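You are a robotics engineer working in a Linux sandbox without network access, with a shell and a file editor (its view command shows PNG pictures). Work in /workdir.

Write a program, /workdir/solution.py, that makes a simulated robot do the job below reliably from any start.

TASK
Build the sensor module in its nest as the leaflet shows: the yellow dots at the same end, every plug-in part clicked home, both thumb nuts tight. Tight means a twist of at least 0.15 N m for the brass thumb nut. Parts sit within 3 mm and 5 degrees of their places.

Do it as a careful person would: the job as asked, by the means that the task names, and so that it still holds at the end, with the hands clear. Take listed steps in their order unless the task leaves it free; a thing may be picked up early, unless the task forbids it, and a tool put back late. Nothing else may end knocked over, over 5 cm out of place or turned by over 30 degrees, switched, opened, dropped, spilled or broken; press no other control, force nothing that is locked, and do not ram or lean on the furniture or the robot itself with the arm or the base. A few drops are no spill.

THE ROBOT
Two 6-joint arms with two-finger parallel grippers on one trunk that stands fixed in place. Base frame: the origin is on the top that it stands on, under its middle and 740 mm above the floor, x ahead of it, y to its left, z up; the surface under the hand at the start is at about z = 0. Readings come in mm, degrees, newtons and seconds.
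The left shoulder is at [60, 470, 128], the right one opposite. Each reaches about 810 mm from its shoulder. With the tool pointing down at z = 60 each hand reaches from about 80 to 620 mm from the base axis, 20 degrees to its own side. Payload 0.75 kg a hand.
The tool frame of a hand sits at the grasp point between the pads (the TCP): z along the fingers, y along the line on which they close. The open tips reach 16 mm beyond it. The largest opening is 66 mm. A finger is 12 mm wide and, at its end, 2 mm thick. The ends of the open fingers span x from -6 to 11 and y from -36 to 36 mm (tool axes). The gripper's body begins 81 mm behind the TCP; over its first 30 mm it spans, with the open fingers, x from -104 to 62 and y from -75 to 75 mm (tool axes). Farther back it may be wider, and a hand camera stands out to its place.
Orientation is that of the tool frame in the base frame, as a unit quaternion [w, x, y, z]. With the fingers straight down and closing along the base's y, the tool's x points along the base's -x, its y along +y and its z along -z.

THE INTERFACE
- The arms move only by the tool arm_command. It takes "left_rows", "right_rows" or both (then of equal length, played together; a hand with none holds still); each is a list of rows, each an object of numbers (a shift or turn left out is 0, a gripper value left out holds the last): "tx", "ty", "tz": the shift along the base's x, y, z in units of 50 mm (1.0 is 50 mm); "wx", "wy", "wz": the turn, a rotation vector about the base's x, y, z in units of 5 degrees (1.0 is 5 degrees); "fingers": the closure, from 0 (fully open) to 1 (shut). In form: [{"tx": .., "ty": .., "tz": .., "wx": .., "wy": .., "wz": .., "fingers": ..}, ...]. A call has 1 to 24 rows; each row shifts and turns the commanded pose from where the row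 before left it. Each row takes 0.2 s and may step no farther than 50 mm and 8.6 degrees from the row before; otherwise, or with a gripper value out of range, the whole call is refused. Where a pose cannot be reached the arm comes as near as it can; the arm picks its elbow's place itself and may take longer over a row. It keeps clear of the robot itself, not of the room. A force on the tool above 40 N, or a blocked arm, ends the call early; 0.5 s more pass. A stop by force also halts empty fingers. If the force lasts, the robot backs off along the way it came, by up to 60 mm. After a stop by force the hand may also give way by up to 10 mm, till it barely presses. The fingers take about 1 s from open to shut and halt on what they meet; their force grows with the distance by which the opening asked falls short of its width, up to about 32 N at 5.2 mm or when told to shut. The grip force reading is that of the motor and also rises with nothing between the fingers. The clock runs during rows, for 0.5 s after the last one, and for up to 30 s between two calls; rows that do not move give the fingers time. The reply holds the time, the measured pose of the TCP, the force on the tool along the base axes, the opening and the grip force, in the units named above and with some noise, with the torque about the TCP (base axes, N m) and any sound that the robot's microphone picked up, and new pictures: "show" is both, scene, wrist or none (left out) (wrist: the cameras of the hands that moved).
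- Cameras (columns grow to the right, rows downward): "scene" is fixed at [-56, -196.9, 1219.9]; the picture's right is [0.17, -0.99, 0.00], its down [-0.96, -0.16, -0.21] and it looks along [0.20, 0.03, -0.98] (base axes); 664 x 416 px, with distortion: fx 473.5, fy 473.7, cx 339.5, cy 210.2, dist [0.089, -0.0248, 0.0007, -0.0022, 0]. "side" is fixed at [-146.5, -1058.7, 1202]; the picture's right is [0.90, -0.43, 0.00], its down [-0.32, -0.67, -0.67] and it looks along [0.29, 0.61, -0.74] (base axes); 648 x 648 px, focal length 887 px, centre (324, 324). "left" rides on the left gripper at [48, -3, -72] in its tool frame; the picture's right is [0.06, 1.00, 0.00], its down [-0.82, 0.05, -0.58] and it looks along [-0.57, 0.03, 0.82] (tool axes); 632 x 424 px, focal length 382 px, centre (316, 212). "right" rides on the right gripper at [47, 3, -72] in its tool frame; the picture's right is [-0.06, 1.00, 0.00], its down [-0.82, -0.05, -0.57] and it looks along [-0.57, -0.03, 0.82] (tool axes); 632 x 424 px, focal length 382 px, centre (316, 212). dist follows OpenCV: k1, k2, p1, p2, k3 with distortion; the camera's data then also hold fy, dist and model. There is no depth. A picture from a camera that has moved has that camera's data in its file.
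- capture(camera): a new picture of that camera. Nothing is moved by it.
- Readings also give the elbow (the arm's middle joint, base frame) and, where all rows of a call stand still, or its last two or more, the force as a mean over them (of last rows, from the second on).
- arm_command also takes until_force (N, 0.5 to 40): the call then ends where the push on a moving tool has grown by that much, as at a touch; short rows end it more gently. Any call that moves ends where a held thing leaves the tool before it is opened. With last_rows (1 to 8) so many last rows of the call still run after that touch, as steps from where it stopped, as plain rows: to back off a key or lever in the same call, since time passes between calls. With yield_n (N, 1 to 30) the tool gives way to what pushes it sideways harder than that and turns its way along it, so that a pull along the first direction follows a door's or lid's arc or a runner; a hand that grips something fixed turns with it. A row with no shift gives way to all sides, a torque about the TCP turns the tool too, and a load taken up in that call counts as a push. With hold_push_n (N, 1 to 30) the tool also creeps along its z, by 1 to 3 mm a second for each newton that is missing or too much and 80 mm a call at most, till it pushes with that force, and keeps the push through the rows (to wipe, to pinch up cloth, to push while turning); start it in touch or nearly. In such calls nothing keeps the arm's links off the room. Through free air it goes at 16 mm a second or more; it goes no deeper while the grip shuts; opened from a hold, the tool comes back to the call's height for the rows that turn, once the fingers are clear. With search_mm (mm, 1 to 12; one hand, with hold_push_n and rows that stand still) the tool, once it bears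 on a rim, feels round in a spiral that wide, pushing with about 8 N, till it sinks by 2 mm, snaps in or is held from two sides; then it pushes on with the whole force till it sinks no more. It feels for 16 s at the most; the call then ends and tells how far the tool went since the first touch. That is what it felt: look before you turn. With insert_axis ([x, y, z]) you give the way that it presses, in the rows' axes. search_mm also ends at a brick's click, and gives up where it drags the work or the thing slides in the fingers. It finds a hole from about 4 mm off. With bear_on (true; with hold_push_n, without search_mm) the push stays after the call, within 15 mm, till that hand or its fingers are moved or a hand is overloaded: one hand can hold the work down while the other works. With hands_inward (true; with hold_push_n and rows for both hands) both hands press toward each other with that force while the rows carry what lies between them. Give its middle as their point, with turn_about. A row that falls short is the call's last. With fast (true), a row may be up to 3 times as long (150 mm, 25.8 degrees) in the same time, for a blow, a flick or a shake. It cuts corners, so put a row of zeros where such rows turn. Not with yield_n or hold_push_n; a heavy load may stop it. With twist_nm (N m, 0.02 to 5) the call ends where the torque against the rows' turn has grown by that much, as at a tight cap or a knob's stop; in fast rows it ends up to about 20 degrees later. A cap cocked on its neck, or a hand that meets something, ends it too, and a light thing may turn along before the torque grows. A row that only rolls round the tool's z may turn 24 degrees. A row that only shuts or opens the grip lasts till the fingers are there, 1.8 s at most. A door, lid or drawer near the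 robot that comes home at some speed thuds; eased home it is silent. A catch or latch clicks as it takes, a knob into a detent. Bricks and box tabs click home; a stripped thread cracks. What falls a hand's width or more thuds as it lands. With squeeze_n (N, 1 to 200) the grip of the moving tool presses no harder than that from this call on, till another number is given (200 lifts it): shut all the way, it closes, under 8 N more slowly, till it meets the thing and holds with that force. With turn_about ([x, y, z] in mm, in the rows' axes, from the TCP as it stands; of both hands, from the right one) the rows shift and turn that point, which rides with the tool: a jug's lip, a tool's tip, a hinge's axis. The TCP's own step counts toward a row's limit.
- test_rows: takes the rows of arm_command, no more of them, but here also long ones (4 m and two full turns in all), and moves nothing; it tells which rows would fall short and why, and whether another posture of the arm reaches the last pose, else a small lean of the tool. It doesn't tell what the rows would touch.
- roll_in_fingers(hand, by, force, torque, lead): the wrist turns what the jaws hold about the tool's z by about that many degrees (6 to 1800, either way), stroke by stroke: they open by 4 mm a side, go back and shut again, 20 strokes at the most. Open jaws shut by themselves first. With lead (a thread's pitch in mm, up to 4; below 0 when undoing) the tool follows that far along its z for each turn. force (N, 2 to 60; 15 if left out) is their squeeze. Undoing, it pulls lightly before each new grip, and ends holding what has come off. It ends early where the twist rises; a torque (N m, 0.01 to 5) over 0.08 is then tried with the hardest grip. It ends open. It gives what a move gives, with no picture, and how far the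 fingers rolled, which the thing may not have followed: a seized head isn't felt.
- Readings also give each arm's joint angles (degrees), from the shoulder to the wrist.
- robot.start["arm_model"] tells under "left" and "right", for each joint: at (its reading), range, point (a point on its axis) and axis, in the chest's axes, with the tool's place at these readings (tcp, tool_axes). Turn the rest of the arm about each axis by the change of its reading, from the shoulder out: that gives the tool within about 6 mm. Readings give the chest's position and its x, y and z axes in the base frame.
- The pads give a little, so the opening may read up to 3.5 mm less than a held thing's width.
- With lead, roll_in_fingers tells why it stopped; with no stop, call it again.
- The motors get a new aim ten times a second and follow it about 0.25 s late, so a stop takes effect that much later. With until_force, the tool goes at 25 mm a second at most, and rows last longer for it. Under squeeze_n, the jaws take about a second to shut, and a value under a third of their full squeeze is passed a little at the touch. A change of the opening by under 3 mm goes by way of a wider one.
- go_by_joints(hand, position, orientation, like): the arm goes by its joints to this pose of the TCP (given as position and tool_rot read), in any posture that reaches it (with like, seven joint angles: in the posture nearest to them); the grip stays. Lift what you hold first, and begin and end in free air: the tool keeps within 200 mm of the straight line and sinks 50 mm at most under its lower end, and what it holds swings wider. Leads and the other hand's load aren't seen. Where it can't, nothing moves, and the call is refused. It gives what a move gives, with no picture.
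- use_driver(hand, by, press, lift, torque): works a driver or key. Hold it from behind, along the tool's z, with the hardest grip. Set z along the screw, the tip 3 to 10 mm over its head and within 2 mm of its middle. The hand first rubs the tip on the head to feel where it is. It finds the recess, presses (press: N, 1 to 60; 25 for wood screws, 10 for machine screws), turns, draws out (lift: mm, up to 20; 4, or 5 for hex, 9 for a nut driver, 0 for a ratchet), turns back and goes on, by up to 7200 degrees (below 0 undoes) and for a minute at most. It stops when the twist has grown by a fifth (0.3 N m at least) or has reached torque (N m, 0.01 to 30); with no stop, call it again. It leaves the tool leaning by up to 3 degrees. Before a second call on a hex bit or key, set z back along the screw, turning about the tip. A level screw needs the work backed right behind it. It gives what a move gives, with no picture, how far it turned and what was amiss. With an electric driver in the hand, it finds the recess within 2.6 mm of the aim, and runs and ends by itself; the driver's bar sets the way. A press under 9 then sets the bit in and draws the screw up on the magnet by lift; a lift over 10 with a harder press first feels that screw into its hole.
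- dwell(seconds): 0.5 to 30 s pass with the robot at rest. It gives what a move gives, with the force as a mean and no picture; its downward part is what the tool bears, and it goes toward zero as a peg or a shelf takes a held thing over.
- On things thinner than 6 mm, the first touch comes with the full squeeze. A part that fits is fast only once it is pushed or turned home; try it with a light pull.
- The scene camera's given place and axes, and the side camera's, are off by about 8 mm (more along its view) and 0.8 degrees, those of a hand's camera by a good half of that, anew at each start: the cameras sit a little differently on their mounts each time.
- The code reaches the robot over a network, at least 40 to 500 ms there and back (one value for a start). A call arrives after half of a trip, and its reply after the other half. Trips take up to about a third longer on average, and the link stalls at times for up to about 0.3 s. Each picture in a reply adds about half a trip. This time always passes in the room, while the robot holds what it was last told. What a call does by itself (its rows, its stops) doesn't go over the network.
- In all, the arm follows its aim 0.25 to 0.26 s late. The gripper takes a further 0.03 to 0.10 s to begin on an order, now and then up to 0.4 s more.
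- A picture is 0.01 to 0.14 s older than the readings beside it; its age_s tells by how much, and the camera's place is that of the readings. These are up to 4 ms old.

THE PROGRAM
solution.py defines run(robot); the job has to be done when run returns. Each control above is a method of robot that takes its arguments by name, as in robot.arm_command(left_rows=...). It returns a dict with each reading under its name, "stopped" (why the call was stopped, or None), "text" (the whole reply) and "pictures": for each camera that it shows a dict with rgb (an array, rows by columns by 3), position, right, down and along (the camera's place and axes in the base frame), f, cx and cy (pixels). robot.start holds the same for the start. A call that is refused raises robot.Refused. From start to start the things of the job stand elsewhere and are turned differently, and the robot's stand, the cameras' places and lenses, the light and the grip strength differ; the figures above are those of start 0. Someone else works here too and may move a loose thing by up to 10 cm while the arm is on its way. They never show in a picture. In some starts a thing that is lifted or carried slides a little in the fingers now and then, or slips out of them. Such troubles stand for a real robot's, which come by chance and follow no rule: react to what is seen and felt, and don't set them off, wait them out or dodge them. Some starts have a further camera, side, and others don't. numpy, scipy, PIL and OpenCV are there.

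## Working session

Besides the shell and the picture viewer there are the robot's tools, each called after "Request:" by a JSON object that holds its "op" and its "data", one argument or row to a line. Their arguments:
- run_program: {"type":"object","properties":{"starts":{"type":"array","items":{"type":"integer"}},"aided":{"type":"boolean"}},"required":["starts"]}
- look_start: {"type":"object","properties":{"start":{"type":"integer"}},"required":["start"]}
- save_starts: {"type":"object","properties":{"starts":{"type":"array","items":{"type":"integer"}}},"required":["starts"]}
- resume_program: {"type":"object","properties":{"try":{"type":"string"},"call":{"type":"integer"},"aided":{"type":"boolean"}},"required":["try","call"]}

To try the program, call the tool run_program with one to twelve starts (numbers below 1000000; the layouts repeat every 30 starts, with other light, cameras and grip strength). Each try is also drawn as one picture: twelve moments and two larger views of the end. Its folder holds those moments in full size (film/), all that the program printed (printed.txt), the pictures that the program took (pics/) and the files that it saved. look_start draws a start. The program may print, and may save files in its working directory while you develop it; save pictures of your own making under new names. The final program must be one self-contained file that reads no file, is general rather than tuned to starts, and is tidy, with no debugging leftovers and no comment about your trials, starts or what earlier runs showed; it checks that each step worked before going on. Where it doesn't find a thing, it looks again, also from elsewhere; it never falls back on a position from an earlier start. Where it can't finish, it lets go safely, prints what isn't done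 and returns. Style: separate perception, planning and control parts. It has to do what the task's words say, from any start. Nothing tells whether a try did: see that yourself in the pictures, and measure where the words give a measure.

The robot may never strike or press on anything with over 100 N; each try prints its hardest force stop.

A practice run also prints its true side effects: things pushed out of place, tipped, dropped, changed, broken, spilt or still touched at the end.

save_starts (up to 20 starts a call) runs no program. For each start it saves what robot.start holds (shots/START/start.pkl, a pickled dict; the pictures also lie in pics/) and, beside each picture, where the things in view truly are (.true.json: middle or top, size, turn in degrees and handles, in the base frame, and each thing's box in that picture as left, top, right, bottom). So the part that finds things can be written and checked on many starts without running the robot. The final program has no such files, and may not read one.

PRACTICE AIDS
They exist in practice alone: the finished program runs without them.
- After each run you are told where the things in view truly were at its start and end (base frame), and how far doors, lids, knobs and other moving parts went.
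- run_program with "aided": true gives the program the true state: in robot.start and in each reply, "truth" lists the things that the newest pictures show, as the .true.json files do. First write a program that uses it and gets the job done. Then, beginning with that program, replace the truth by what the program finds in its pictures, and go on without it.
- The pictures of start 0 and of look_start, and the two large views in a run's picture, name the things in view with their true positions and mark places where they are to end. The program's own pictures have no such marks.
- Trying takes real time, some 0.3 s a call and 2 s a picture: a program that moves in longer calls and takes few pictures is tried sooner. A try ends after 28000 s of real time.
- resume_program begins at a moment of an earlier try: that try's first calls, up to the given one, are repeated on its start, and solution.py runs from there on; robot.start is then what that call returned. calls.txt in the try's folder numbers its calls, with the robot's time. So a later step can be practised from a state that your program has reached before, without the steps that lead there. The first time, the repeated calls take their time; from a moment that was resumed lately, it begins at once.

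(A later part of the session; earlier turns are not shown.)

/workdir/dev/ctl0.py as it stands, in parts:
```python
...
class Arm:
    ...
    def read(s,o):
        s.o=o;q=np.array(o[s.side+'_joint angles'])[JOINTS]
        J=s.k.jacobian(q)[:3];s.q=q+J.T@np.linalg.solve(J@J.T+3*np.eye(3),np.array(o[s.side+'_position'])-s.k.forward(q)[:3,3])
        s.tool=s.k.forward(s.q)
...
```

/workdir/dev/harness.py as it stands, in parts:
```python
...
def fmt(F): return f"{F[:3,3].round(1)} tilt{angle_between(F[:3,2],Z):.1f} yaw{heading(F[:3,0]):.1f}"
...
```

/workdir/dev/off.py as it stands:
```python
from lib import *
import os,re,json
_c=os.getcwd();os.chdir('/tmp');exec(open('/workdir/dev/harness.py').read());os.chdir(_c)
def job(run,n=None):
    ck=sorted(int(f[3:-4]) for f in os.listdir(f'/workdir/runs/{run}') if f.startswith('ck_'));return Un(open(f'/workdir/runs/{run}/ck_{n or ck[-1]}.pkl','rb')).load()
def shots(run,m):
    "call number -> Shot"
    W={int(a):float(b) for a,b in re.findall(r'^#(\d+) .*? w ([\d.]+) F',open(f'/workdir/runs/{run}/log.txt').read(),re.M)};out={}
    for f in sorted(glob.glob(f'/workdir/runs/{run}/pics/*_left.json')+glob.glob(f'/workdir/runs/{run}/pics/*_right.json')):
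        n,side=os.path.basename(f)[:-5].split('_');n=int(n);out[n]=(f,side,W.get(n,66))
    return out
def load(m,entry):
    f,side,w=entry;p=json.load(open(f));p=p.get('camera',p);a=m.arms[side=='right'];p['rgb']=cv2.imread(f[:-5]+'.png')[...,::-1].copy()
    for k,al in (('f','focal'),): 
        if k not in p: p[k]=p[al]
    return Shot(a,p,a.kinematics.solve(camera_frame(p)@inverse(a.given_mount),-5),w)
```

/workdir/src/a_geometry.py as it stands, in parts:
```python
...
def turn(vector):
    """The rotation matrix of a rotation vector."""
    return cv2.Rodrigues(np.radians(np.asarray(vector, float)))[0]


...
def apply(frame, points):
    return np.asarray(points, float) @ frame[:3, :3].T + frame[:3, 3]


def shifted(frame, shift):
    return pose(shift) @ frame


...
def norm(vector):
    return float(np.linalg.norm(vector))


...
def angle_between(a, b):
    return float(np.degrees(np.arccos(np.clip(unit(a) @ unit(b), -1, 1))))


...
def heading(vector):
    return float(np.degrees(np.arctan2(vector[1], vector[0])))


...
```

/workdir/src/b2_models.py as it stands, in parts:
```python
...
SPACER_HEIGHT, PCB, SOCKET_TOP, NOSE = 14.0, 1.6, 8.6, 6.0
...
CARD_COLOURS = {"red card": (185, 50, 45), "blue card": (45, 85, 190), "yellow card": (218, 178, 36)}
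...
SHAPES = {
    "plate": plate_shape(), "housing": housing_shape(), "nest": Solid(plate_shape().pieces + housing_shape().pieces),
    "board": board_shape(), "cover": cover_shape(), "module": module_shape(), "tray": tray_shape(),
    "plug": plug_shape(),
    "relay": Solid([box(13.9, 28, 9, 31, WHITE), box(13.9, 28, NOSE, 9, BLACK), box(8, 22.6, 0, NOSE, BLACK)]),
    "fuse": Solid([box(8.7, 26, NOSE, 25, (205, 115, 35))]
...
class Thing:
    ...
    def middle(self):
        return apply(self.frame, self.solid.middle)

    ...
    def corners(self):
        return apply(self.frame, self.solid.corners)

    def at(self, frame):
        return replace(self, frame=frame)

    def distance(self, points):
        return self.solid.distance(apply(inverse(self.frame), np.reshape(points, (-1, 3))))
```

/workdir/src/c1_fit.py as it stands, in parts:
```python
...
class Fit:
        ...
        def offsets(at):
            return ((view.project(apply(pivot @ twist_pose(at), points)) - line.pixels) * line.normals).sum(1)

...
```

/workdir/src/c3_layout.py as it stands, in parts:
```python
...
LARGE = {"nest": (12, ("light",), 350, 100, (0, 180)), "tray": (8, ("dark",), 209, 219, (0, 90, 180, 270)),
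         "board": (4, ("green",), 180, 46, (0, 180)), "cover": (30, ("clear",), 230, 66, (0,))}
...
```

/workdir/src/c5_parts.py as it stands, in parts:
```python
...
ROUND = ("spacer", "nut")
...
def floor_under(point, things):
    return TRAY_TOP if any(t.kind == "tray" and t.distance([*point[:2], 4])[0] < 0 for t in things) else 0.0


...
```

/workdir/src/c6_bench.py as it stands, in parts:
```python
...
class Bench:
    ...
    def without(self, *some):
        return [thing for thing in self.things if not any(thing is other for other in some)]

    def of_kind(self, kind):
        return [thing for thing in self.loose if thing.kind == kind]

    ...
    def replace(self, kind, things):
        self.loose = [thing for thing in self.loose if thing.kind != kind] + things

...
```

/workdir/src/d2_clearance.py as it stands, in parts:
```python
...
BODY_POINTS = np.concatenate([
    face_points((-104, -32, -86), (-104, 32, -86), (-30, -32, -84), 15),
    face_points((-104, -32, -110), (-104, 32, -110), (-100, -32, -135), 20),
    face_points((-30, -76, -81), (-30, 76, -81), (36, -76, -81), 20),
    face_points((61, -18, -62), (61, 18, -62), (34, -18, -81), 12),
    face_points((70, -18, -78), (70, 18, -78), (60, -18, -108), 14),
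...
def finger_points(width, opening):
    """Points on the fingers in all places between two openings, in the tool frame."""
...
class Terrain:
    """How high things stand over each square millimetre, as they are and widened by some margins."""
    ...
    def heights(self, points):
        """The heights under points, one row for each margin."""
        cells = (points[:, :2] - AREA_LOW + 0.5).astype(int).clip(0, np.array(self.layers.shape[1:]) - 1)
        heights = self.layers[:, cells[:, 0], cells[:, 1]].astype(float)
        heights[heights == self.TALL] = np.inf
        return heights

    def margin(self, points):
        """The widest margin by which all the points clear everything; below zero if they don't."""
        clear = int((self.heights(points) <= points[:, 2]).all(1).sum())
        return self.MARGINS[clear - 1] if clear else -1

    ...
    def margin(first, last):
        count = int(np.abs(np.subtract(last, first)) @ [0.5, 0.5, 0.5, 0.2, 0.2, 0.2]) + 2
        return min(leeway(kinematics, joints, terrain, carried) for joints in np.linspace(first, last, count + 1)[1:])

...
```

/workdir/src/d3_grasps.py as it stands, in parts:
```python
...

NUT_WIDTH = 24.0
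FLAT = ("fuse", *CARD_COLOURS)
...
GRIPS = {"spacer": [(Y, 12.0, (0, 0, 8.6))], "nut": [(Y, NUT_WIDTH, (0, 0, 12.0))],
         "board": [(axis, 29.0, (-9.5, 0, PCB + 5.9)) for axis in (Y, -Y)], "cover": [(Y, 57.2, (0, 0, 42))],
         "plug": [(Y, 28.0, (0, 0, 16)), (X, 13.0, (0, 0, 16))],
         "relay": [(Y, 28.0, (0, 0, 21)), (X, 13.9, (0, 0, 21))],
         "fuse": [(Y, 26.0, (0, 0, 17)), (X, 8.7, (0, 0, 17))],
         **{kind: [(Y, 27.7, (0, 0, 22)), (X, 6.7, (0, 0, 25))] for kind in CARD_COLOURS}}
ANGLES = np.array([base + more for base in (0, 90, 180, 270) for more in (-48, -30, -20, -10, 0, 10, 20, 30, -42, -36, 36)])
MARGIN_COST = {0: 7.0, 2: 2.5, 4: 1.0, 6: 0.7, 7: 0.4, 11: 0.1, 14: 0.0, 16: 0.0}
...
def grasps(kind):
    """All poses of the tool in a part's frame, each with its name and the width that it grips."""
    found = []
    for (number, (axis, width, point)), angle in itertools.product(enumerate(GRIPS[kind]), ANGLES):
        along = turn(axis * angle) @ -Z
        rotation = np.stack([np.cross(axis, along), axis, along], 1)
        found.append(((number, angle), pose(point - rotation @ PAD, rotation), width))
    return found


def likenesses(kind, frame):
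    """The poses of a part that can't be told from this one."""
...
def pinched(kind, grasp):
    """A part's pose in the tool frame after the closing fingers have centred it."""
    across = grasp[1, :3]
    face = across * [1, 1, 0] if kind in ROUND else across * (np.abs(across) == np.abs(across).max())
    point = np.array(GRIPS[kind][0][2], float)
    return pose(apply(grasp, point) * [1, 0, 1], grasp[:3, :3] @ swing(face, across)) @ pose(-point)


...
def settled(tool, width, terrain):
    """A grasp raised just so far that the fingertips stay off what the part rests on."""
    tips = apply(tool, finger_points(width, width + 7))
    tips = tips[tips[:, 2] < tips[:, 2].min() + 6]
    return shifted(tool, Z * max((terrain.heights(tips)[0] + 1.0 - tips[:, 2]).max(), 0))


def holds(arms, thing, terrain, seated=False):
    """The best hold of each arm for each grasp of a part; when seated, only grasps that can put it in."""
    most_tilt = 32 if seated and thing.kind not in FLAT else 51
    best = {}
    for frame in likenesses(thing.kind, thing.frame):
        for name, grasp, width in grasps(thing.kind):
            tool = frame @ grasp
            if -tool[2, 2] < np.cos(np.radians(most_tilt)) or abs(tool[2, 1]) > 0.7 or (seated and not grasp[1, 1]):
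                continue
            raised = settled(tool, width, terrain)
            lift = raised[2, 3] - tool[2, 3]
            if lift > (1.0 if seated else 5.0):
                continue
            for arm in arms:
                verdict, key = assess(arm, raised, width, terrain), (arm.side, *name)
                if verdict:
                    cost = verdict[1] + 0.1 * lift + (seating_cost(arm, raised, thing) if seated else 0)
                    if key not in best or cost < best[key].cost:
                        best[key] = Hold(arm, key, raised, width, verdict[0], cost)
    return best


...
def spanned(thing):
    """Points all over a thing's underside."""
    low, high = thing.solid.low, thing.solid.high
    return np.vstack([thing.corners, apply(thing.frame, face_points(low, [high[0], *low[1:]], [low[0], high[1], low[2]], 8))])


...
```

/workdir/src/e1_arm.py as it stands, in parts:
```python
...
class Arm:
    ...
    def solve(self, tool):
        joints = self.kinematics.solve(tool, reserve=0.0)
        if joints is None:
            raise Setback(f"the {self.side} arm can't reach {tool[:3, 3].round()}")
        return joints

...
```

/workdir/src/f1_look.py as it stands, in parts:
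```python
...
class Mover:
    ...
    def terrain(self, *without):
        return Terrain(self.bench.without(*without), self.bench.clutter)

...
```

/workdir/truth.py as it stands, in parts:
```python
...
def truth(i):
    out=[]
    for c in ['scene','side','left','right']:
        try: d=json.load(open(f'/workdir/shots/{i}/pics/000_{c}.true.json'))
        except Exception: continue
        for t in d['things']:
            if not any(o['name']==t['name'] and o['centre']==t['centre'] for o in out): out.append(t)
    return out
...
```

View /tmp/m.png

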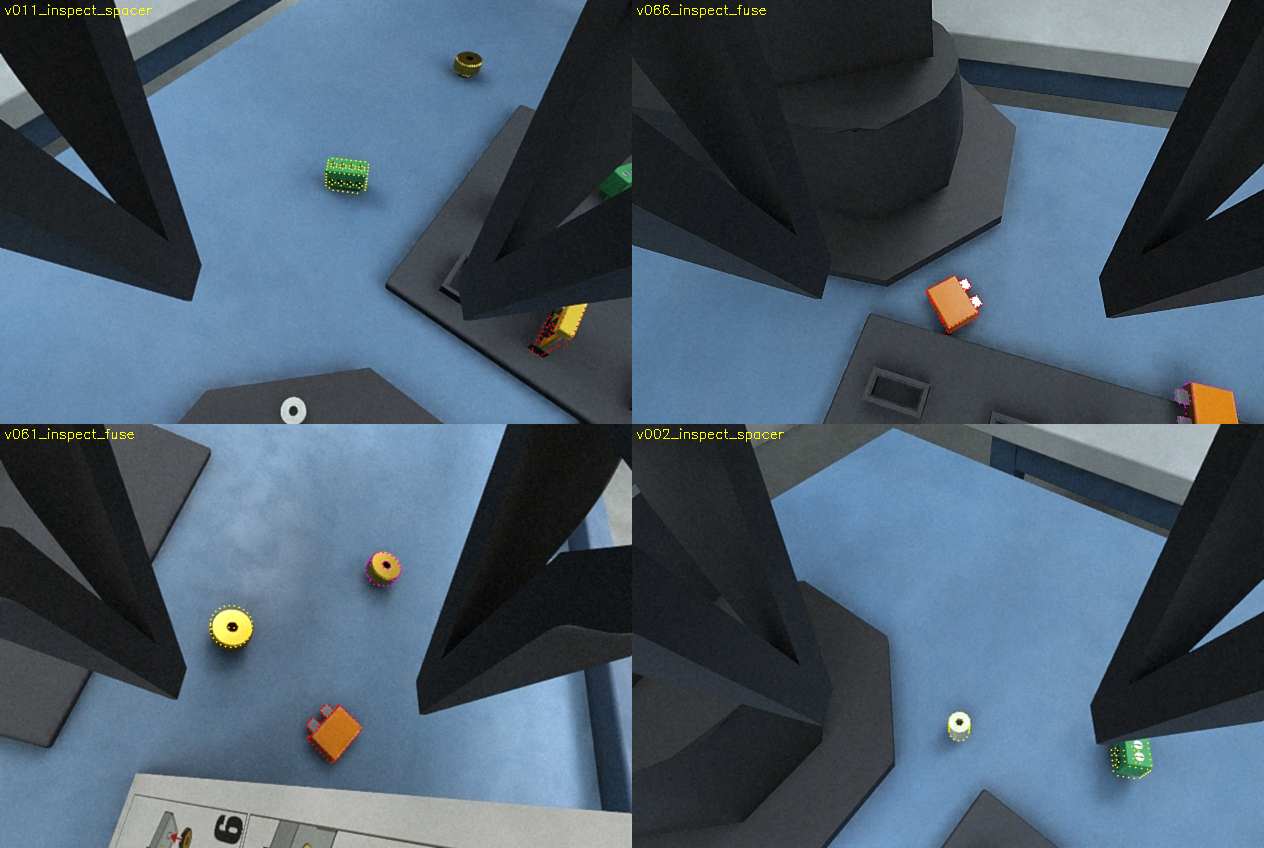

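```bash
cd /workdir/dev && cat > t60.py <<'P'
from rec import *
run,n,kind=sys.argv[1],int(sys.argv[2]),sys.argv[3];near=np.array(eval(sys.argv[4]),float)
m=job(run,n);b=min(m.bench.of_kind(kind),key=lambda t:norm(t.middle[:2]-near));print(fmt(b.frame),b.middle,b.frame[:3,2]);T=m.terrain(b)
print([(t.kind,t.middle.round(),round(heading(t.frame[:3,0]))) for t in m.bench.things if norm(t.middle[:2]-near)<260])
tk=holds(m.arms,b,T);print('takes',{(k[0][0],k[1],int(k[2])):round(h.cost,1) for k,h in tk.items()})
for a in m.arms:
  k=a.kinematics
  for fi,F in enumerate(likenesses(kind,b.frame)[:2]):
   for name,gr,w in grasps(kind):
    t=F@gr
    if -t[2,2]>.62 and abs(t[2,1])<.7 and k.solve(t,-50) is not None:
        s=settled(t,w,T);print(a.side[0],fi,name[0],int(name[1]),'tilt',round(angle_between(t[:3,2],-Z)),k.solve(t,-50).round(),k.solve(t) is not None,k.solve(shifted(s,Z*32)) is not None,'fingers',T.margin(apply(s,finger_points(w,w+7))),'body',T.margin(apply(s,BODY_POINTS)-6*Z),'lift',(s-t)[2,3].round(1))
P
python3 t60.py 029_start20 238 fuse "(144,367)"; python3 t60.py 029_start26 208 fuse "(550,268)"
```

```text
[150.8 374.4   4.2] tilt90.2 yaw70.6 [141.37 366.1    4.12] [-0.75 -0.66 -0.  ]
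[('arm base', array([ 18., 470.,  80.]), 0), ('tray', array([192., 231.,   8.]), -4), ('plug', array([218., 172.,  20.]), 126), ('plug', array([218., 294.,  19.]), 160), ('fuse', array([141., 366.,   4.]), 71)]
takes {}
l 0 0 -48 tilt 42 [ 99.   2. 151. -29.  64. -19.] True True fingers 0 body 4 lift 8.4
l 0 0 -42 tilt 48 [101.   8. 149. -29.  68. -15.] True True fingers 2 body -1 lift 9.1
l 0 0 222 tilt 48 [   2.    3.  154.   33.   66. -163.] True True fingers 0 body -1 lift 3.9
l 0 0 240 tilt 30 [  15.  -14.  158.   29.   57. -145.] False False fingers 0 body -1 lift 3.6
l 0 0 250 tilt 20 [  26.  -22.  160.   23.   52. -129.] False False fingers -1 body -1 lift 3.2
l 0 0 260 tilt 10 [  40.  -26.  161.   13.   48. -108.] False False fingers 0 body -1 lift 5.8
l 0 0 270 tilt 0 [ 56. -27. 161.  -0.  46. -83.] False False fingers 0 body -1 lift 6.9
l 0 0 280 tilt 10 [ 71. -24. 160. -13.  49. -59.] False False fingers -1 body -1 lift 2.6
l 0 0 290 tilt 20 [ 82. -17. 158. -21.  53. -42.] False False fingers 0 body -1 lift 5.5
l 0 0 300 tilt 30 [ 91.  -9. 155. -26.  58. -29.] False True fingers 0 body -1 lift 6.9
l 0 0 228 tilt 42 [   5.   -3.  156.   33.   63. -158.] False True fingers 0 body -1 lift 3.9
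l 0 0 234 tilt 36 [   9.   -8.  157.   31.   60. -152.] False False fingers 0 body -1 lift 3.8
l 0 0 306 tilt 36 [ 95.  -4. 153. -27.  61. -23.] True True fingers 0 body 0 lift 7.7
l 1 0 42 tilt 48 [100.   6. 150. -30.  69. 164.] True True fingers 2 body 11 lift 8.2
l 1 0 60 tilt 30 [ 90. -11. 156. -26.  59. 149.] False True fingers 0 body -1 lift 6.3
l 1 0 70 tilt 20 [ 80. -19. 158. -21.  54. 136.] False False fingers -1 body -1 lift 3.2
l 1 0 80 tilt 10 [ 68. -25. 160. -13.  49. 118.] False False fingers -1 body -1 lift 2.6
l 1 0 90 tilt 0 [ 52. -27. 161.  -0.  47.  94.] False False fingers -1 body -1 lift 1.9
l 1 0 100 tilt 10 [ 37. -26. 161.  13.  48.  69.] False False fingers 0 body -1 lift 5.9
l 1 0 110 tilt 20 [ 23. -20. 160.  23.  51.  48.] False False fingers -1 body -1 lift 3.2
l 1 0 120 tilt 30 [ 13. -12. 158.  29.  56.  33.] False False fingers 0 body -1 lift 3.6
l 1 0 48 tilt 42 [ 97.   0. 152. -29.  65. 160.] True True fingers 0 body 4 lift 7.6
l 1 0 54 tilt 36 [ 94.  -5. 154. -28.  62. 155.] True True fingers 0 body 0 lift 7.0
l 1 0 126 tilt 36 [  8.  -7. 157.  31.  59.  26.] False False fingers 0 body -1 lift 3.8
l 1 0 132 tilt 42 [  4.  -1. 155.  32.  62.  21.] False True fingers 0 body -1 lift 3.9
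l 1 0 138 tilt 48 [  1.   5. 153.  33.  65.  16.] True True fingers 0 body -1 lift 5.0
[535.9 274.9   4. ] tilt89.9 yaw-85.4 [546.78 268.63   4.05] [ 0.87 -0.5   0.  ]
[('leaflet', array([556.,  20., 130.]), 3), ('tray', array([310., 335.,   8.]), 0), ('plug', array([368., 191.,   7.]), 1), ('nut', array([473., 309.,   8.]), 0), ('plug', array([317., 335.,  19.]), 15), ('nut', array([559., 389.,   8.]), 0), ('fuse', array([547., 269.,   4.]), -85)]
takes {}
l 0 0 222 tilt 48 [  19.   25.  114.  129.   10. -136.] False False fingers 11 body -1 lift 3.9
l 0 0 240 tilt 30 [ 21.  27. 100.  12.  24. -19.] True True fingers -1 body -1 lift 3.7
l 0 0 250 tilt 20 [ 21.  31.  90.   5.  40. -12.] True True fingers -1 body -1 lift 3.3
l 0 0 260 tilt 10 [22. 36. 78.  2. 56. -9.] True True fingers -1 body -1 lift 2.7
l 0 0 270 tilt 0 [23. 43. 64.  0. 72. -8.] True True fingers -1 body -1 lift 1.9
l 0 0 280 tilt 10 [23. 53. 47. -1. 90. -7.] True True fingers -1 body -1 lift 2.7
l 0 0 228 tilt 42 [ 20.  25. 110.  62.   8. -70.] False False fingers 4 body 0 lift 3.9
l 0 0 234 tilt 36 [ 20.  26. 105.  23.  15. -31.] True True fingers 2 body -1 lift 3.8
l 1 0 70 tilt 20 [ 23.  67.  21.  -2. 112. 173.] False False fingers -1 body -1 lift 3.3
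l 1 0 80 tilt 10 [ 23.  51.  51.  -1.  88. 173.] True True fingers -1 body -1 lift 2.7
l 1 0 90 tilt 0 [ 22.  42.  67.   0.  71. 172.] True True fingers -1 body -1 lift 1.9
l 1 0 100 tilt 10 [ 22.  35.  81.   2.  55. 171.] True True fingers -1 body -1 lift 2.7
l 1 0 110 tilt 20 [ 21.  30.  92.   5.  39. 168.] True True fingers -1 body -1 lift 3.3
l 1 0 120 tilt 30 [ 21.  27. 102.  13.  23. 160.] True True fingers 4 body -1 lift 3.7
l 1 0 126 tilt 36 [ 20.  25. 107.  26.  14. 147.] False True fingers 7 body 2 lift 3.8
l 1 0 132 tilt 42 [ 20.  25. 111.  73.   7. 100.] False False fingers 11 body -1 lift 3.9
l 1 0 138 tilt 48 [ 19.  25. 115. 134.  11.  38.] False False fingers 11 body -1 lift 3.9
```

```bash
cd /workdir/dev && cat t48.py; cat ../src/c5b_held.py ../src/c2_hand.py; grep -n "pinched\|GRIPS" ../src/*.py
```

```text
from rec import *
from truth import truth
import sys
NM={'spacer':'spacer','plug':'plug','fuse':'fuse','relay':'relay','red card':'red','blue card':'blue','yellow card':'yellow','nut':'nut','board':'circuit','cover':'cover'}
for run in sorted(os.path.basename(d) for p in sys.argv[1:] for d in glob.glob(f'/workdir/runs/{p}*')):
    ck=min(int(f[3:-4]) for f in os.listdir(f'/workdir/runs/{run}') if f.startswith('ck_'));m=job(run,ck);S=int(run.split('start')[1])%30
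    T=truth(S);T=list(T.values()) if isinstance(T,dict) else T;used=set();fp=[];good=[]
    for t in m.bench.loose:
        if t.kind=='tray': continue
        c=[i for i,x in enumerate(T) if NM[t.kind] in x['name'] and norm((np.array(x['centre'])-t.middle)[:2])<20]
        if c: used.add(c[0]);good.append(t.doubt)
        else: fp.append(f"{t.kind}({t.middle[0]:.0f},{t.middle[1]:.0f} d{t.doubt:.2f} r{t.seen_from:.0f})")
    print(run[4:],f'maxd{max(good):.2f}','FP',' '.join(fp),'MISS',[(x['name'],x['centre']) for i,x in enumerate(T) if i not in used and any(n in x['name'] for n in NM.values())])
# =============================================================================
# Perception: the part in the fingers
# =============================================================================

HELD_FAST, SLID = (0.8, 0.3, 0.7, 0.5, 0.8, 0.6), (4.0, 0.4, 4.0, 2.0, 10.0, 4.0)


def edge_strength(view):
    """How strong the edges across the rows and across the columns are, whichever side is the brighter."""
    logs = np.log(cv2.GaussianBlur(view.rgb.astype(np.float32), (0, 0), 1.0) + 20)
    return np.stack([np.linalg.norm(slope, axis=2).clip(0, 0.06) for slope in np.gradient(logs, axis=(0, 1))], -1)


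class Imprint:
    """The look of a small held part, by which a later picture tells whether it has moved in the fingers."""

    SLIDES = np.array([(x, 0, z) for x in np.arange(-4, 4.1, 0.5) for z in np.arange(-4, 9.1, 1.0)])
    TURNS = np.arange(-42, 43, 3)

    def __init__(self, shot, thing):
        view = shot.grip_view()
        corners = view.project(thing.corners)
        columns, rows = (np.arange(int(low) - 4, int(high) + 5) for low, high in zip(corners.min(0), corners.max(0)))
        pixels = np.stack(np.meshgrid(columns, rows), -1)
        depth = cast([thing], view.eye, view.rays(pixels).reshape(-1, 3))[0].reshape(pixels.shape[:2])
        gap, nearest = ndimage.distance_transform_edt(np.isinf(depth), return_indices=True)
        chosen = np.random.default_rng(0).permutation(np.argwhere((gap <= 3) & view.sees(pixels)))[:1200]
        pixels, depth = pixels[tuple(chosen.T)], depth[tuple(nearest)][tuple(chosen.T)]
        self.points = apply(inverse(shot.tool), view.eye + view.rays(pixels) * depth[:, None])
        strength = edge_strength(view)[pixels[:, 1], pixels[:, 0]]
        self.strength = unit((strength - strength.mean(0)).ravel())

    def follow(self, shot):
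        """The part's slide and turn since then, in the tool frame, and how well the picture agrees with that."""
        view = shot.grip_view()
        camera, strength, options = inverse(view.frame) @ shot.tool, edge_strength(view), []
        slides = (self.SLIDES @ camera[:3, :3].T).astype(np.float32)
        lengths = np.linalg.norm(self.SLIDES, axis=1)
        for angle in self.TURNS:
            turned = pose(PAD, turn(Y * angle)) @ pose(-PAD)
            local = apply(camera @ turned, self.points).astype(np.float32) + slides[:, None]
            pixels = local[..., :2] * (view.focal / local[..., 2:]) + view.centre.astype(np.float32)
            now = cv2.remap(strength, pixels.astype(np.float32), None, cv2.INTER_LINEAR)
            likeness = unit((now - now.mean(1, keepdims=True)).reshape(len(now), -1)) @ self.strength
            liking = likeness - 0.04 * (lengths > 0) - 0.006 * lengths - 0.04 * (angle != 0) - 0.002 * abs(angle)
            best = liking.argmax()
            options.append((liking[best], shifted(turned, self.SLIDES[best]), likeness[best]))
        return max(options, key=lambda option: option[0])[1:]


def fit_in_hand(shot, thing, others):
    """Refines a held thing's pose; with a large one, the picture also tells whether it has slid or turned."""
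    pivot, view = shot.tool @ pose(PAD), shot.view() if thing.kind in LARGE else shot.grip_view()
    fast = fit_thing(view, thing, HELD_FAST, others, pivot, (8, 5, 4))
    slid = fit_thing(view, thing, SLID, others, pivot, (24, 12, 6, 4)) if thing.kind in LARGE else fast
    return slid if slid.support > fast.support + 0.07 else fast


def lean_in_socket(view, thing, others):
    """How a plugged-in part leans: the fit, and the angle about its own y from the pose that it should have."""
    fit = fit_thing(view, thing, (0.3, 0.3, 0.6, 1.5, 6, 1), others, thing.frame @ pose(Z * NOSE / 2))
    return fit, turn_vector(thing.frame[:3, :3].T @ fit.frame[:3, :3])[1]
# =============================================================================
# Perception: the fingers in the hand camera's picture
# =============================================================================

OPEN, TIP = 66.0, 16.0
TIP_SPAN = (-1.05, 8.75)
PAD = np.array([sum(TIP_SPAN) / 2, 0, TIP - 4.9])


def finger_corners(width, side, back):
    """The corners of a finger's cross section, `back` mm behind its tip, in the tool frame."""
    far, near = TIP_SPAN[0] - 0.366 * back, TIP_SPAN[1] + 0.2 * back
    inner, outer = width / 2 - 0.12 + 0.102 * back, width / 2 + 2.02 + 0.437 * back
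    return np.array([[x, side * y, TIP - back] for x in (far, near) for y in (inner, outer)])


def finger_outline(view, frame, width):
    points, tangents = [], []
    for side in (1, -1):
        tip, base = finger_corners(width, side, 0), finger_corners(width, side, 50)
        for begin, end, shares in ((base[0], tip[0], np.linspace(0, 0.97, 36)),
                                   (tip[0], tip[2], np.linspace(0.15, 0.85, 10)),
                                   (tip[3], base[3], np.linspace(0.03, 0.7, 30))):
            points.append(begin + shares[:, None] * (end - begin))
            tangents.append(np.tile(side * unit(end - begin), (len(shares), 1)))
    points, tangents = np.concatenate(points), np.concatenate(tangents)
    pixels = view.project(apply(frame, points))
    normals = image_normals(view, apply(frame, points), tangents @ frame[:3, :3].T)
    keep = view.sees(pixels, 6)
    steps = np.tile(contrast(np.array(BENCH, float), np.array(FINGER, float)) * [1, 0.3, 0.3, 0.3], (keep.sum(), 1))
    return Outline(points[keep], pixels[keep], normals[keep], steps, np.zeros(keep.sum(), bool), None)


def fit_mount(shot, place):
    """The camera's true pose in the tool frame, from the fingers' outline and a guess at its place there."""
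    view = shot.view_from(pose(place, shot.arm.given_mount[:3, :3]))
    fit = align(view, lambda at, _: finger_outline(view, at, shot.width), np.eye(4), (4, 3, 4, 0.3, 0.3, 0.3),
                pose(view.eye), (40, 20, 8, 4))
    fit.frame = inverse(fit.frame) @ view.frame
    return fit


def hide_fingers(view, tool, width, margin=3):
    mask = np.zeros(view.hidden.shape, np.uint8)
    for side in (1, -1):
        near, far = finger_corners(width, side, 0), finger_corners(width, side, 66)
        knuckle = [[x, side * (width / 2 + y), z] for x in (20, 33.5) for y in (5, 34) for z in (-36, -52)]
        for corners in (np.vstack([near, far]), np.vstack([knuckle, far])):
            pixels = view.project(apply(tool, corners)).clip(-5000, 5000)
            cv2.fillConvexPoly(mask, cv2.convexHull(np.round(pixels).astype(np.int32)), 1)
    view.hidden = cv2.dilate(mask, np.ones((2 * margin + 1, 2 * margin + 1), np.uint8)) > 0


def camera_frame(picture):
    axes = np.array([picture["right"], picture["down"], picture["along"]]).T
    return pose(picture["position"], Rotation.from_matrix(axes).as_matrix())


class Shot:
    """A hand camera's picture with the readings that go with it."""

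    def __init__(self, arm, picture, reading, width):
        self.arm, self.picture, self.reading, self.width = arm, picture, reading, width

    @property
    def tool(self):
        return self.arm.kinematics.forward(self.reading + self.arm.offsets)

    def view_from(self, frame):
        picture, gain = self.picture, self.arm.gain
        clipped = ((picture["rgb"].astype(np.float32) - 236) / 14).clip(0, 1)
        glare = clipped * clipped[..., :1] * (235 - 255 * gain).clip(0)
        return View(picture["rgb"] * gain + glare, frame, picture["f"], (picture["cx"], picture["cy"]))

    def view(self):
        """The picture as seen from where the camera is now believed to have been."""
        view = self.view_from(self.tool @ self.arm.mount)
        hide_fingers(view, self.tool, self.width)
        return view

    def grip_view(self):
        """The view for a small part between the fingers, which they can't hide."""
        view = self.view()
        view.hidden, view.backdrop = view.backdrop, view.hidden
        return view


def calibrate_camera(arm, shots):
    """Sets an arm's white balance from the bench's blue and its camera's mount from the fingers."""
    pixels = np.concatenate([shot.picture["rgb"][::6, ::6].reshape(-1, 3) for shot in shots]).astype(float)
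    red, green, blue = pixels.T + 1
    bench = (blue > 1.3 * red) & (green > 1.1 * red) & (blue > 1.05 * green) & (blue > 70)
    if bench.sum() > 500:
        arm.gain = (BENCH / np.median(pixels[bench], axis=0)).astype(np.float32)
    guesses = arm.given_mount[:3, 3] + list(itertools.product((0, -9, 9), repeat=3))
    rough = max((fit_mount(shot, place) for shot in shots[2:4] for place in guesses), key=lambda fit: fit.support)
    fits = sorted((fit_mount(shot, rough.frame[:3, 3]) for shot in shots), key=lambda fit: -fit.support)
    steps = [difference(fit.frame, arm.given_mount) for fit in fits[:5] if fit.support > 0.75 * fits[0].support]
    arm.mount = stepped(arm.given_mount, np.median(steps, axis=0))
../src/d3_grasps.py:8:GRIPS = {"spacer": [(Y, 12.0, (0, 0, 8.6))], "nut": [(Y, NUT_WIDTH, (0, 0, 12.0))],
../src/d3_grasps.py:33:    for (number, (axis, width, point)), angle in itertools.product(enumerate(GRIPS[kind]), ANGLES):
../src/d3_grasps.py:59:def pinched(kind, grasp):
../src/d3_grasps.py:63:    point = np.array(GRIPS[kind][0][2], float)
../src/f2_handle.py:24:        top = apply(thing.frame, GRIPS[thing.kind][0][2])[2] + 5 if thing.kind in LARGE else thing.corners[:, 2].max()
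../src/f2_handle.py:39:        self.held, self.hold, self.grasp = thing, hold, pinched(thing.kind, inverse(arm.tool) @ thing.frame)
```

```bash
cd /workdir && python3 - <<'P'
def sub(f,a,b):
    s=open(f).read();assert s.count(a)==1,(f,a,s.count(a));open(f,'w').write(s.replace(a,b))
f='src/d3_grasps.py'
sub(f,'''GRIPS = {"spacer": [(Y, 12.0, (0, 0, 8.6))], "nut": [(Y, NUT_WIDTH, (0, 0, 12.0))],
         "board": [(axis, 29.0, (-9.5, 0, PCB + 5.9)) for axis in (Y, -Y)], "cover": [(Y, 57.2, (0, 0, 42))],
         "plug": [(Y, 28.0, (0, 0, 16)), (X, 13.0, (0, 0, 16))],
         "relay": [(Y, 28.0, (0, 0, 21)), (X, 13.9, (0, 0, 21))],
         "fuse": [(Y, 26.0, (0, 0, 17)), (X, 8.7, (0, 0, 17))],
         **{kind: [(Y, 27.7, (0, 0, 22)), (X, 6.7, (0, 0, 25))] for kind in CARD_COLOURS}}
''','''GRIPS = {"board": [(axis, 29.0, (-9.5, 0, PCB + 5.9)) for axis in (Y, -Y)], "cover": [(Y, 57.2, (0, 0, 42))],
         "spacer": [(Y, 12.0, (0, 0, 8.6)), (Z, SPACER_HEIGHT, (0, 0, 7))],
         "nut": [(Y, NUT_WIDTH, (0, 0, 12)), (Z, 16.0, (0, 0, 8))],
         "plug": [(Y, 28.0, (0, 0, 16)), (X, 13.0, (0, 0, 16)), (Z, 23.0, (0, 0, 11.5))],
         "relay": [(Y, 28.0, (0, 0, 21)), (X, 13.9, (0, 0, 21)), (Z, 31.0, (0, 0, 15.5))],
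         "fuse": [(Y, 26.0, (0, 0, 17)), (X, 8.7, (0, 0, 17)), (Z, 25.0, (0, 0, 12.5))],
         **{kind: [(Y, 27.7, (0, 0, 22)), (X, 6.7, (0, 0, 25)), (Z, 31.0, (0, 0, 15.5))] for kind in CARD_COLOURS}}
''')
sub(f,"along = turn(axis * angle) @ -Z","along = turn(axis * angle) @ -(X if axis[2] else Z)")
sub(f,'''def pinched(kind, grasp):
    """A part's pose in the tool frame after the closing fingers have centred it."""
    across = grasp[1, :3]
    face = across * [1, 1, 0] if kind in ROUND else across * (np.abs(across) == np.abs(across).max())
    point = np.array(GRIPS[kind][0][2], float)
''','''def pinched(kind, hold, grasp):
    """A part's pose in the tool frame after the closing fingers have centred it."""
    axis, _, point = map(np.array, GRIPS[kind][hold.key[1]])
    across = grasp[1, :3]
    face = across * ([1, 1, 0] if kind in ROUND and not axis[2] else np.abs(axis))
''')
sub(f,'''(seated and not grasp[1, 1])''','''(seated and not grasp[1, 1])''')
sub(f,'''cost = verdict[1] + 0.1 * lift + (seating_cost''','''cost = verdict[1] + 0.1 * lift + 2 * abs(grasp[2, 1]) + (seating_cost''')
sub('src/f2_handle.py',"pinched(thing.kind, inverse","pinched(thing.kind, hold, inverse")
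P
cat >> dev/off.py <<'P'
def _ss(s,d): s.__dict__.update(d);s.solid=d.get('solid') or SHAPES[s.kind]
Thing.__setstate__=_ss
P
cd dev; python3 t60.py 029_start20 238 fuse "(144,367)" | grep -v "^l . 0"; python3 t60.py 029_start26 208 fuse "(550,268)"| grep -v "^l . 0"; cat ../truth.py; python3 - <<'P'
import sys;sys.path.insert(0,'..')
from truth import truth
import numpy as np
T=truth(20);print(T[:3] if isinstance(T,list) else list(T.items())[:3])
P
```

```text
[150.8 374.4   4.2] tilt90.2 yaw70.6 [141.37 366.1    4.12] [-0.75 -0.66 -0.  ]
[('arm base', array([ 18., 470.,  80.]), 0), ('tray', array([192., 231.,   8.]), -4), ('plug', array([218., 172.,  20.]), 126), ('plug', array([218., 294.,  19.]), 160), ('fuse', array([141., 366.,   4.]), 71)]
takes {}
l 0 2 132 tilt 48 [  50.   14.  135.    1.   79. -179.] False False fingers -1 body -1 lift 3.9
l 0 2 150 tilt 30 [  51.   -1.  144.    1.   67. -179.] False False fingers 0 body 16 lift 3.6
l 0 2 160 tilt 20 [  51.  -10.  150.    1.   60. -178.] False False fingers 0 body -1 lift 3.2
l 0 2 170 tilt 10 [  52.  -19.  156.    0.   53. -177.] False False fingers 0 body -1 lift 2.6
l 0 2 180 tilt 0 [  52.  -28.  162.   -0.   47. -176.] False False fingers 0 body -1 lift 1.9
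l 0 2 190 tilt 10 [  54.  -39.  168.   -2.   41. -174.] False False fingers 2 body -1 lift 2.6
l 0 2 200 tilt 20 [  57.  -51.  174.   -5.   38. -169.] False False fingers 2 body -1 lift 3.2
l 0 2 210 tilt 30 [  68.  -67.  180.  -15.   40. -152.] False False fingers 2 body -1 lift 3.6
l 0 2 138 tilt 42 [  50.    9.  138.    1.   75. -179.] False False fingers 2 body -1 lift 3.9
l 0 2 144 tilt 36 [  51.    4.  141.    1.   71. -179.] False False fingers 0 body 2 lift 3.8
l 0 2 216 tilt 36 [ 106.  -78.  183.  -35.   59. -108.] False False fingers 2 body -1 lift 3.8
l 0 2 222 tilt 42 [-165.  -63.  185.  -22.   95.  -28.] False False fingers 2 body -1 lift 3.9
l 0 2 228 tilt 48 [-147.  -25.  185.  -13.   67.   -6.] False False fingers 0 body -1 lift 3.9
l 1 2 -48 tilt 48 [  50.   14.  135.    1.   79. -179.] False False fingers -1 body -1 lift 3.9
l 1 2 -30 tilt 30 [  51.   -1.  144.    1.   67. -179.] False False fingers 0 body 16 lift 3.6
l 1 2 -20 tilt 20 [  51.  -10.  150.    1.   60. -178.] False False fingers 0 body -1 lift 3.2
l 1 2 -10 tilt 10 [  52.  -19.  156.    0.   53. -177.] False False fingers 0 body -1 lift 2.6
l 1 2 0 tilt 0 [  52.  -28.  162.   -0.   47. -176.] False False fingers 0 body -1 lift 1.9
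l 1 2 10 tilt 10 [  54.  -39.  168.   -2.   41. -174.] False False fingers 2 body -1 lift 2.6
l 1 2 20 tilt 20 [  57.  -51.  174.   -5.   38. -169.] False False fingers 2 body -1 lift 3.2
l 1 2 30 tilt 30 [  68.  -67.  180.  -15.   40. -152.] False False fingers 2 body -1 lift 3.6
l 1 2 -42 tilt 42 [  50.    9.  138.    1.   75. -179.] False False fingers 2 body -1 lift 3.9
l 1 2 -36 tilt 36 [  51.    4.  141.    1.   71. -179.] False False fingers 0 body 2 lift 3.8
l 1 2 36 tilt 36 [ 106.  -78.  183.  -35.   59. -108.] False False fingers 2 body -1 lift 3.8
l 1 2 42 tilt 42 [-165.  -63.  185.  -22.   95.  -28.] False False fingers 2 body -1 lift 3.9
l 1 2 48 tilt 48 [-147.  -25.  185.  -13.   67.   -6.] False False fingers 0 body -1 lift 3.9
[535.9 274.9   4. ] tilt89.9 yaw-85.4 [546.78 268.63   4.05] [ 0.87 -0.5   0.  ]
[('leaflet', array([556.,  20., 130.]), 3), ('tray', array([310., 335.,   8.]), 0), ('plug', array([368., 191.,   7.]), 1), ('nut', array([473., 309.,   8.]), 0), ('plug', array([317., 335.,  19.]), 15), ('nut', array([559., 389.,   8.]), 0), ('fuse', array([547., 269.,   4.]), -85)]
takes {('l', 2, 132): np.float64(6.3), ('l', 2, 138): np.float64(5.9), ('l', 2, -48): np.float64(6.3), ('l', 2, -42): np.float64(5.9)}
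l 0 2 132 tilt 48 [   7.   57.   52.   43.   94. -119.] True True fingers 16 body 16 lift 3.9
l 0 2 150 tilt 30 [  12.   49.   60.   29.   83. -115.] True True fingers 16 body -1 lift 3.7
l 0 2 160 tilt 20 [  15.   45.   63.   20.   78. -110.] True True fingers 7 body -1 lift 3.3
l 0 2 170 tilt 10 [  19.   43.   66.   10.   74. -104.] True True fingers -1 body -1 lift 2.7
l 0 2 180 tilt 0 [ 23.  41.  68.   0.  71. -97.] True True fingers -1 body -1 lift 1.9
l 0 2 190 tilt 10 [ 27.  41.  69. -11.  69. -90.] True True fingers -1 body -1 lift 2.6
l 0 2 200 tilt 20 [ 31.  42.  70. -21.  70. -82.] True True fingers -1 body -1 lift 3.3
l 0 2 210 tilt 30 [ 34.  43.  71. -32.  72. -74.] True True fingers -1 body -1 lift 3.7
l 0 2 138 tilt 42 [   8.   54.   55.   39.   90. -118.] True True fingers 16 body 7 lift 3.9
l 0 2 144 tilt 36 [  10.   51.   57.   34.   87. -117.] True True fingers 16 body -1 lift 3.8
l 0 2 216 tilt 36 [ 36.  45.  70. -37.  73. -70.] True True fingers -1 body -1 lift 3.8
l 0 2 222 tilt 42 [ 38.  46.  70. -43.  76. -66.] True True fingers -1 body -1 lift 3.9
l 0 2 228 tilt 48 [ 40.  48.  69. -48.  78. -63.] True True fingers -1 body -1 lift 3.9
l 1 2 -48 tilt 48 [   7.   57.   52.   43.   94. -119.] True True fingers 16 body 16 lift 3.9
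l 1 2 -30 tilt 30 [  12.   49.   60.   29.   83. -115.] True True fingers 16 body -1 lift 3.7
l 1 2 -20 tilt 20 [  15.   45.   63.   20.   78. -110.] True True fingers 7 body -1 lift 3.3
l 1 2 -10 tilt 10 [  19.   43.   66.   10.   74. -104.] True True fingers -1 body -1 lift 2.7
l 1 2 0 tilt 0 [ 23.  41.  68.   0.  71. -97.] True True fingers -1 body -1 lift 1.9
l 1 2 10 tilt 10 [ 27.  41.  69. -11.  69. -90.] True True fingers -1 body -1 lift 2.6
l 1 2 20 tilt 20 [ 31.  42.  70. -21.  70. -82.] True True fingers -1 body -1 lift 3.3
l 1 2 30 tilt 30 [ 34.  43.  71. -32.  72. -74.] True True fingers -1 body -1 lift 3.7
l 1 2 -42 tilt 42 [   8.   54.   55.   39.   90. -118.] True True fingers 16 body 7 lift 3.9
l 1 2 -36 tilt 36 [  10.   51.   57.   34.   87. -117.] True True fingers 16 body -1 lift 3.8
l 1 2 36 tilt 36 [ 36.  45.  70. -37.  73. -70.] True True fingers -1 body -1 lift 3.8
l 1 2 42 tilt 42 [ 38.  46.  70. -43.  76. -66.] True True fingers -1 body -1 lift 3.9
l 1 2 48 tilt 48 [ 40.  48.  69. -48.  78. -63.] True True fingers -1 body -1 lift 3.9
import json,glob
def truth(i):
    out=[]
    for c in ['scene','side','left','right']:
        try: d=json.load(open(f'/workdir/shots/{i}/pics/000_{c}.true.json'))
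        except Exception: continue
        for t in d['things']:
            if not any(o['name']==t['name'] and o['centre']==t['centre'] for o in out): out.append(t)
    return out
if __name__=='__main__':
    for i in range(30):
        T=truth(i)
        print('start',i,len(T))
        s=''
        for t in sorted(T,key=lambda t:t['name']):
            c=t['centre']
            s+=f" {t['name'].split()[0][:4]}{t['name'].split()[-1][:3]}({c[0]:.0f},{c[1]:.0f},{c[2]:.0f} y{t['yaw']:.0f} t{t['tilt']})"
        print(s)
[{'name': 'circuit board', 'centre': [320.0, -208.0, 8.0], 'size': [180.0, 46.0, 9.0], 'yaw': -65.0, 'tilt': 3, 'foot_top_z': [0.0, 16.0], 'box': [351, 191, 428, 214]}, {'name': 'clear cover', 'centre': [431.0, -488.0, 28.0], 'size': [296.0, 58.0, 55.0], 'yaw': 59.0, 'tilt': 0, 'foot_top_z': [0.0, 55.0], 'box': [469, 151, 567, 255]}, {'name': 'spacer', 'centre': [137.0, 128.0, 15.0], 'size': [12.0, 11.0, 14.0], 'yaw': -91.0, 'tilt': 0, 'foot_top_z': [8.0, 22.0], 'box': [224, 219, 230, 225]}]
```

```bash
cd /workdir && python3 - <<'P'
def sub(f,a,b):
    s=open(f).read();assert s.count(a)==1,(f,a,s.count(a));open(f,'w').write(s.replace(a,b))
f='src/d3_grasps.py'
s=open(f).read();i=s.index('NUT_WIDTH = 24.0');j=s.index('ANGLES =')
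s=s[:i]+'''def endwise(length):
    return [(axis, length, (0, 0, length / 2)) for axis in (Z, -Z)]


NUT_WIDTH = 24.0
FLAT = ("fuse", *CARD_COLOURS)
# for each kind: the axis along which the fingers close, the width there and the point between the pads
GRIPS = {"board": [(axis, 29.0, (-9.5, 0, PCB + 5.9)) for axis in (Y, -Y)], "cover": [(Y, 57.2, (0, 0, 42))],
         "spacer": [(Y, 12.0, (0, 0, 8.6)), *endwise(SPACER_HEIGHT)],
         "nut": [(Y, NUT_WIDTH, (0, 0, 12)), *endwise(16.0)],
         "plug": [(Y, 28.0, (0, 0, 16)), (X, 13.0, (0, 0, 16)), *endwise(23.0)],
         "relay": [(Y, 28.0, (0, 0, 21)), (X, 13.9, (0, 0, 21)), *endwise(31.0)],
         "fuse": [(Y, 26.0, (0, 0, 17)), (X, 8.7, (0, 0, 17)), *endwise(25.0)],
         **{kind: [(Y, 27.7, (0, 0, 22)), (X, 6.7, (0, 0, 25)), *endwise(31.0)] for kind in CARD_COLOURS}}
'''+s[j:]
open(f,'w').write(s)
P
cd dev; python3 t60.py 029_start20 238 fuse "(144,367)" | head -3; cat > t61.py <<'P'
from rec import *
from truth import truth
R=[]
for S in range(30):
    for t in truth(S):
        if max(t['size'])<40:
            c=np.array(t['centre']);R.append((norm(c[:2]-[60,470]),norm(c[:2]),c[0],c[1],S,t['name']))
for k,name in ((0,'left base'),(1,'mast')):
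    print(name,[(round(r[k]),r[4],r[5][:6]) for r in sorted(R,key=lambda r:r[k])[:14]])
print('far',[(round(r[0]),r[4],r[5][:6]) for r in sorted(R,key=lambda r:-r[0])[:10]])
print('x',[(r[2],r[3],r[4],r[5][:6]) for r in sorted(R,key=lambda r:-r[2])[:16]])
P
python3 t61.py
```

```text
[150.8 374.4   4.2] tilt90.2 yaw70.6 [141.37 366.1    4.12] [-0.75 -0.66 -0.  ]
[('arm base', array([ 18., 470.,  80.]), 0), ('tray', array([192., 231.,   8.]), -4), ('plug', array([218., 172.,  20.]), 126), ('plug', array([218., 294.,  19.]), 160), ('fuse', array([141., 366.,   4.]), 71)]
takes {('l', 3, 200): np.float64(11.8), ('l', 3, 210): np.float64(11.8), ('l', 3, 216): np.float64(12.3), ('l', 3, 20): np.float64(11.8), ('l', 3, 30): np.float64(11.8), ('l', 3, 36): np.float64(12.3)}
left base [(129, 7, 'spacer'), (133, 20, 'blade '), (136, 6, 'termin'), (138, 6, 'relay'), (143, 13, 'spacer'), (149, 2, 'relay'), (151, 12, 'termin'), (151, 5, 'blade '), (155, 26, 'spacer'), (156, 16, 'yellow'), (156, 27, 'relay'), (157, 23, 'spacer'), (157, 4, 'termin'), (157, 22, 'blade ')]
mast [(85, 24, 'spacer'), (90, 29, 'termin'), (98, 2, 'spacer'), (100, 10, 'relay'), (103, 27, 'blade '), (108, 15, 'spacer'), (108, 26, 'blade '), (110, 21, 'spacer'), (110, 20, 'spacer'), (111, 18, 'blade '), (119, 11, 'blade '), (121, 4, 'spacer'), (121, 16, 'blade '), (149, 8, 'spacer')]
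far [(719, 10, 'blade '), (712, 1, 'spacer'), (699, 1, 'spacer'), (684, 25, 'blade '), (676, 24, 'blade '), (676, 28, 'blade '), (674, 18, 'spacer'), (661, 24, 'spacer'), (658, 28, 'spacer'), (645, 0, 'blade ')]
x [(np.float64(590.0), np.float64(442.0), 14, 'brass '), (np.float64(577.0), np.float64(403.0), 13, 'spacer'), (np.float64(575.0), np.float64(223.0), 5, 'brass '), (np.float64(572.0), np.float64(334.0), 23, 'brass '), (np.float64(564.0), np.float64(229.0), 8, 'relay'), (np.float64(563.0), np.float64(389.0), 26, 'brass '), (np.float64(560.0), np.float64(206.0), 18, 'brass '), (np.float64(552.0), np.float64(228.0), 29, 'spacer'), (np.float64(550.0), np.float64(268.0), 26, 'blade '), (np.float64(549.0), np.float64(480.0), 13, 'blade '), (np.float64(535.0), np.float64(420.0), 13, 'brass '), (np.float64(533.0), np.float64(148.0), 1, 'spacer'), (np.float64(524.0), np.float64(368.0), 9, 'blade '), (np.float64(524.0), np.float64(216.0), 10, 'brass '), (np.float64(517.0), np.float64(308.0), 21, 'blade '), (np.float64(515.0), np.float64(471.0), 4, 'relay')]
```

```bash
cd /workdir/dev && cat > t62.py <<'P'
from rec import *
import collections
rng=np.random.default_rng(int(sys.argv[1]));tot=collections.Counter();bad=collections.Counter();t0=time.time();B=[]
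runs=sorted(os.path.basename(d) for p in ('025','027','029') for d in glob.glob(f'/workdir/runs/{p}*'))
for run in runs[int(sys.argv[1])%2::2]:
    ck=min(int(f[3:-4]) for f in os.listdir(f'/workdir/runs/{run}') if f.startswith('ck_'));m=job(run,ck)
    for a in m.arms:
        a.kinematics.limits[2,1]=156+a.offsets[2]
    for t in [t for t in m.bench.loose if t.kind not in LARGE]:
        T=m.terrain(t)
        if not holds(m.arms,t,T): print('AS IS',run,t.kind,t.middle.round(),t.frame[2,:3].round(1))
        if t.kind in CARD_COLOURS: continue
        T2=Terrain([o for o in m.bench.without(t) if o.kind!='arm base'])
        for k in range(3):
            d=rng.uniform(60,80)*turn(Z*rng.uniform(0,360))[:,0];F=shifted(t.frame,d);u=t.at(F);F=shifted(F,Z*(floor_under(u.middle,m.bench.large)-u.corners[:,2].min()));u=t.at(F)
            h=T2.heights(spanned(u))[1];low=u.corners[:,2].min()
            if h.max()>low+.5 or h.min()<low-.5 or min(norm(u.middle[:2]-s[:2]) for s in m.bench.shoulders)<85 or u.middle[0]<-20 or u.middle[0]>620 or u.middle[1]>640: continue
            tot[t.kind]+=1;tk=holds(m.arms,u,T)
            if not tk:
                bad[t.kind]+=1;B.append((run,ck,t.kind,t.middle,u.frame));print(run,t.kind,u.middle.round(),u.frame[2,:3].round(1),[(o.kind,round(float(o.distance(u.middle)[0]))) for o in m.bench.without(t) if o.distance(u.middle)[0]<(35 if o.kind!='leaflet' else 80)])
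print(tot,bad,time.time()-t0);pickle.dump(B,open(f'/tmp/bad{sys.argv[1]}.pkl','wb'))
P
python3 t62.py 0 > /tmp/a0 & python3 t62.py 1 > /tmp/a1; wait; cat /tmp/a0 /tmp/a1
```

```text
AS IS 025_start0 spacer [311.  61.   6.] [-1.  0.  0.]
025_start11 relay [ 390. -788.   16.] [ 0. -0. -1.] []
025_start11 spacer [ 552. -795.    6.] [-1. -0. -0.] [('relay', 29)]
025_start11 spacer [ 568. -807.    6.] [-1. -0. -0.] []
025_start11 relay [ 138. -425.    7.] [-1. -0.  0.] [('arm base', 1)]
025_start14 spacer [ 429. -666.    6.] [-1.  0.  0.] []
027_start22 fuse [ 45. 358.   4.] [-1.  0. -0.] [('arm base', 2)]
AS IS 027_start28 spacer [318.  65.   6.] [-1.  0. -0.]
029_start13 spacer [162. 472.   7.] [ 0. -0.  1.] [('arm base', 1)]
029_start29 spacer [322. 301.  15.] [0. 0. 1.] [('tray', 7), ('blue card', 11), ('plug', 11)]
Counter({'spacer': 131, 'fuse': 50, 'relay': 44, 'plug': 42, 'nut': 42}) Counter({'spacer': 5, 'relay': 2, 'fuse': 1}) 55.94405198097229
AS IS 025_start10 relay [ 255. -507.    7.] [-1.  0.  0.]
025_start2 spacer [ 320. -805.    7.] [0. 0. 1.] []
025_start2 spacer [ 370. -863.    7.] [0. 0. 1.] []
025_start2 spacer [ 500. -817.    6.] [-1. -0. -0.] [('relay', 16)]
AS IS 025_start2 relay [-53.  12.  15.] [-0. -0.  1.]
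AS IS 025_start2 spacer [ 626. -799.    6.] [-1. -0.  0.]
025_start2 spacer [ 575. -835.    6.] [-1. -0.  0.] []
025_start2 relay [ 521. -857.    7.] [-1. -0.  0.] []
025_start9 relay [ 619. -772.   14.] [-0.  1. -0.] []
027_start23 spacer [144. 428.   7.] [-0. -0.  1.] [('arm base', 1)]
AS IS 029_start20 relay [585. 136.   7.] [-1. -0. -0.]
029_start20 relay [523. 180.   7.] [-1. -0. -0.] [('leaflet', 46), ('nut', 20)]
029_start3 relay [ 170. -520.    7.] [-1. -0. -0.] [('arm base', 10)]
Counter({'spacer': 123, 'relay': 58, 'fuse': 56, 'nut': 47, 'plug': 41}) Counter({'spacer': 5, 'relay': 4}) 54.56962275505066/workdir/src/d3_grasps.py:111: RuntimeWarning: invalid value encountered in multiply
  return shifted(tool, Z * max((terrain.heights(tips)[0] + 1.0 - tips[:, 2]).max(), 0))
/workdir/src/a_geometry.py:59: RuntimeWarning: invalid value encountered in matmul
  return pose(shift) @ frame
```

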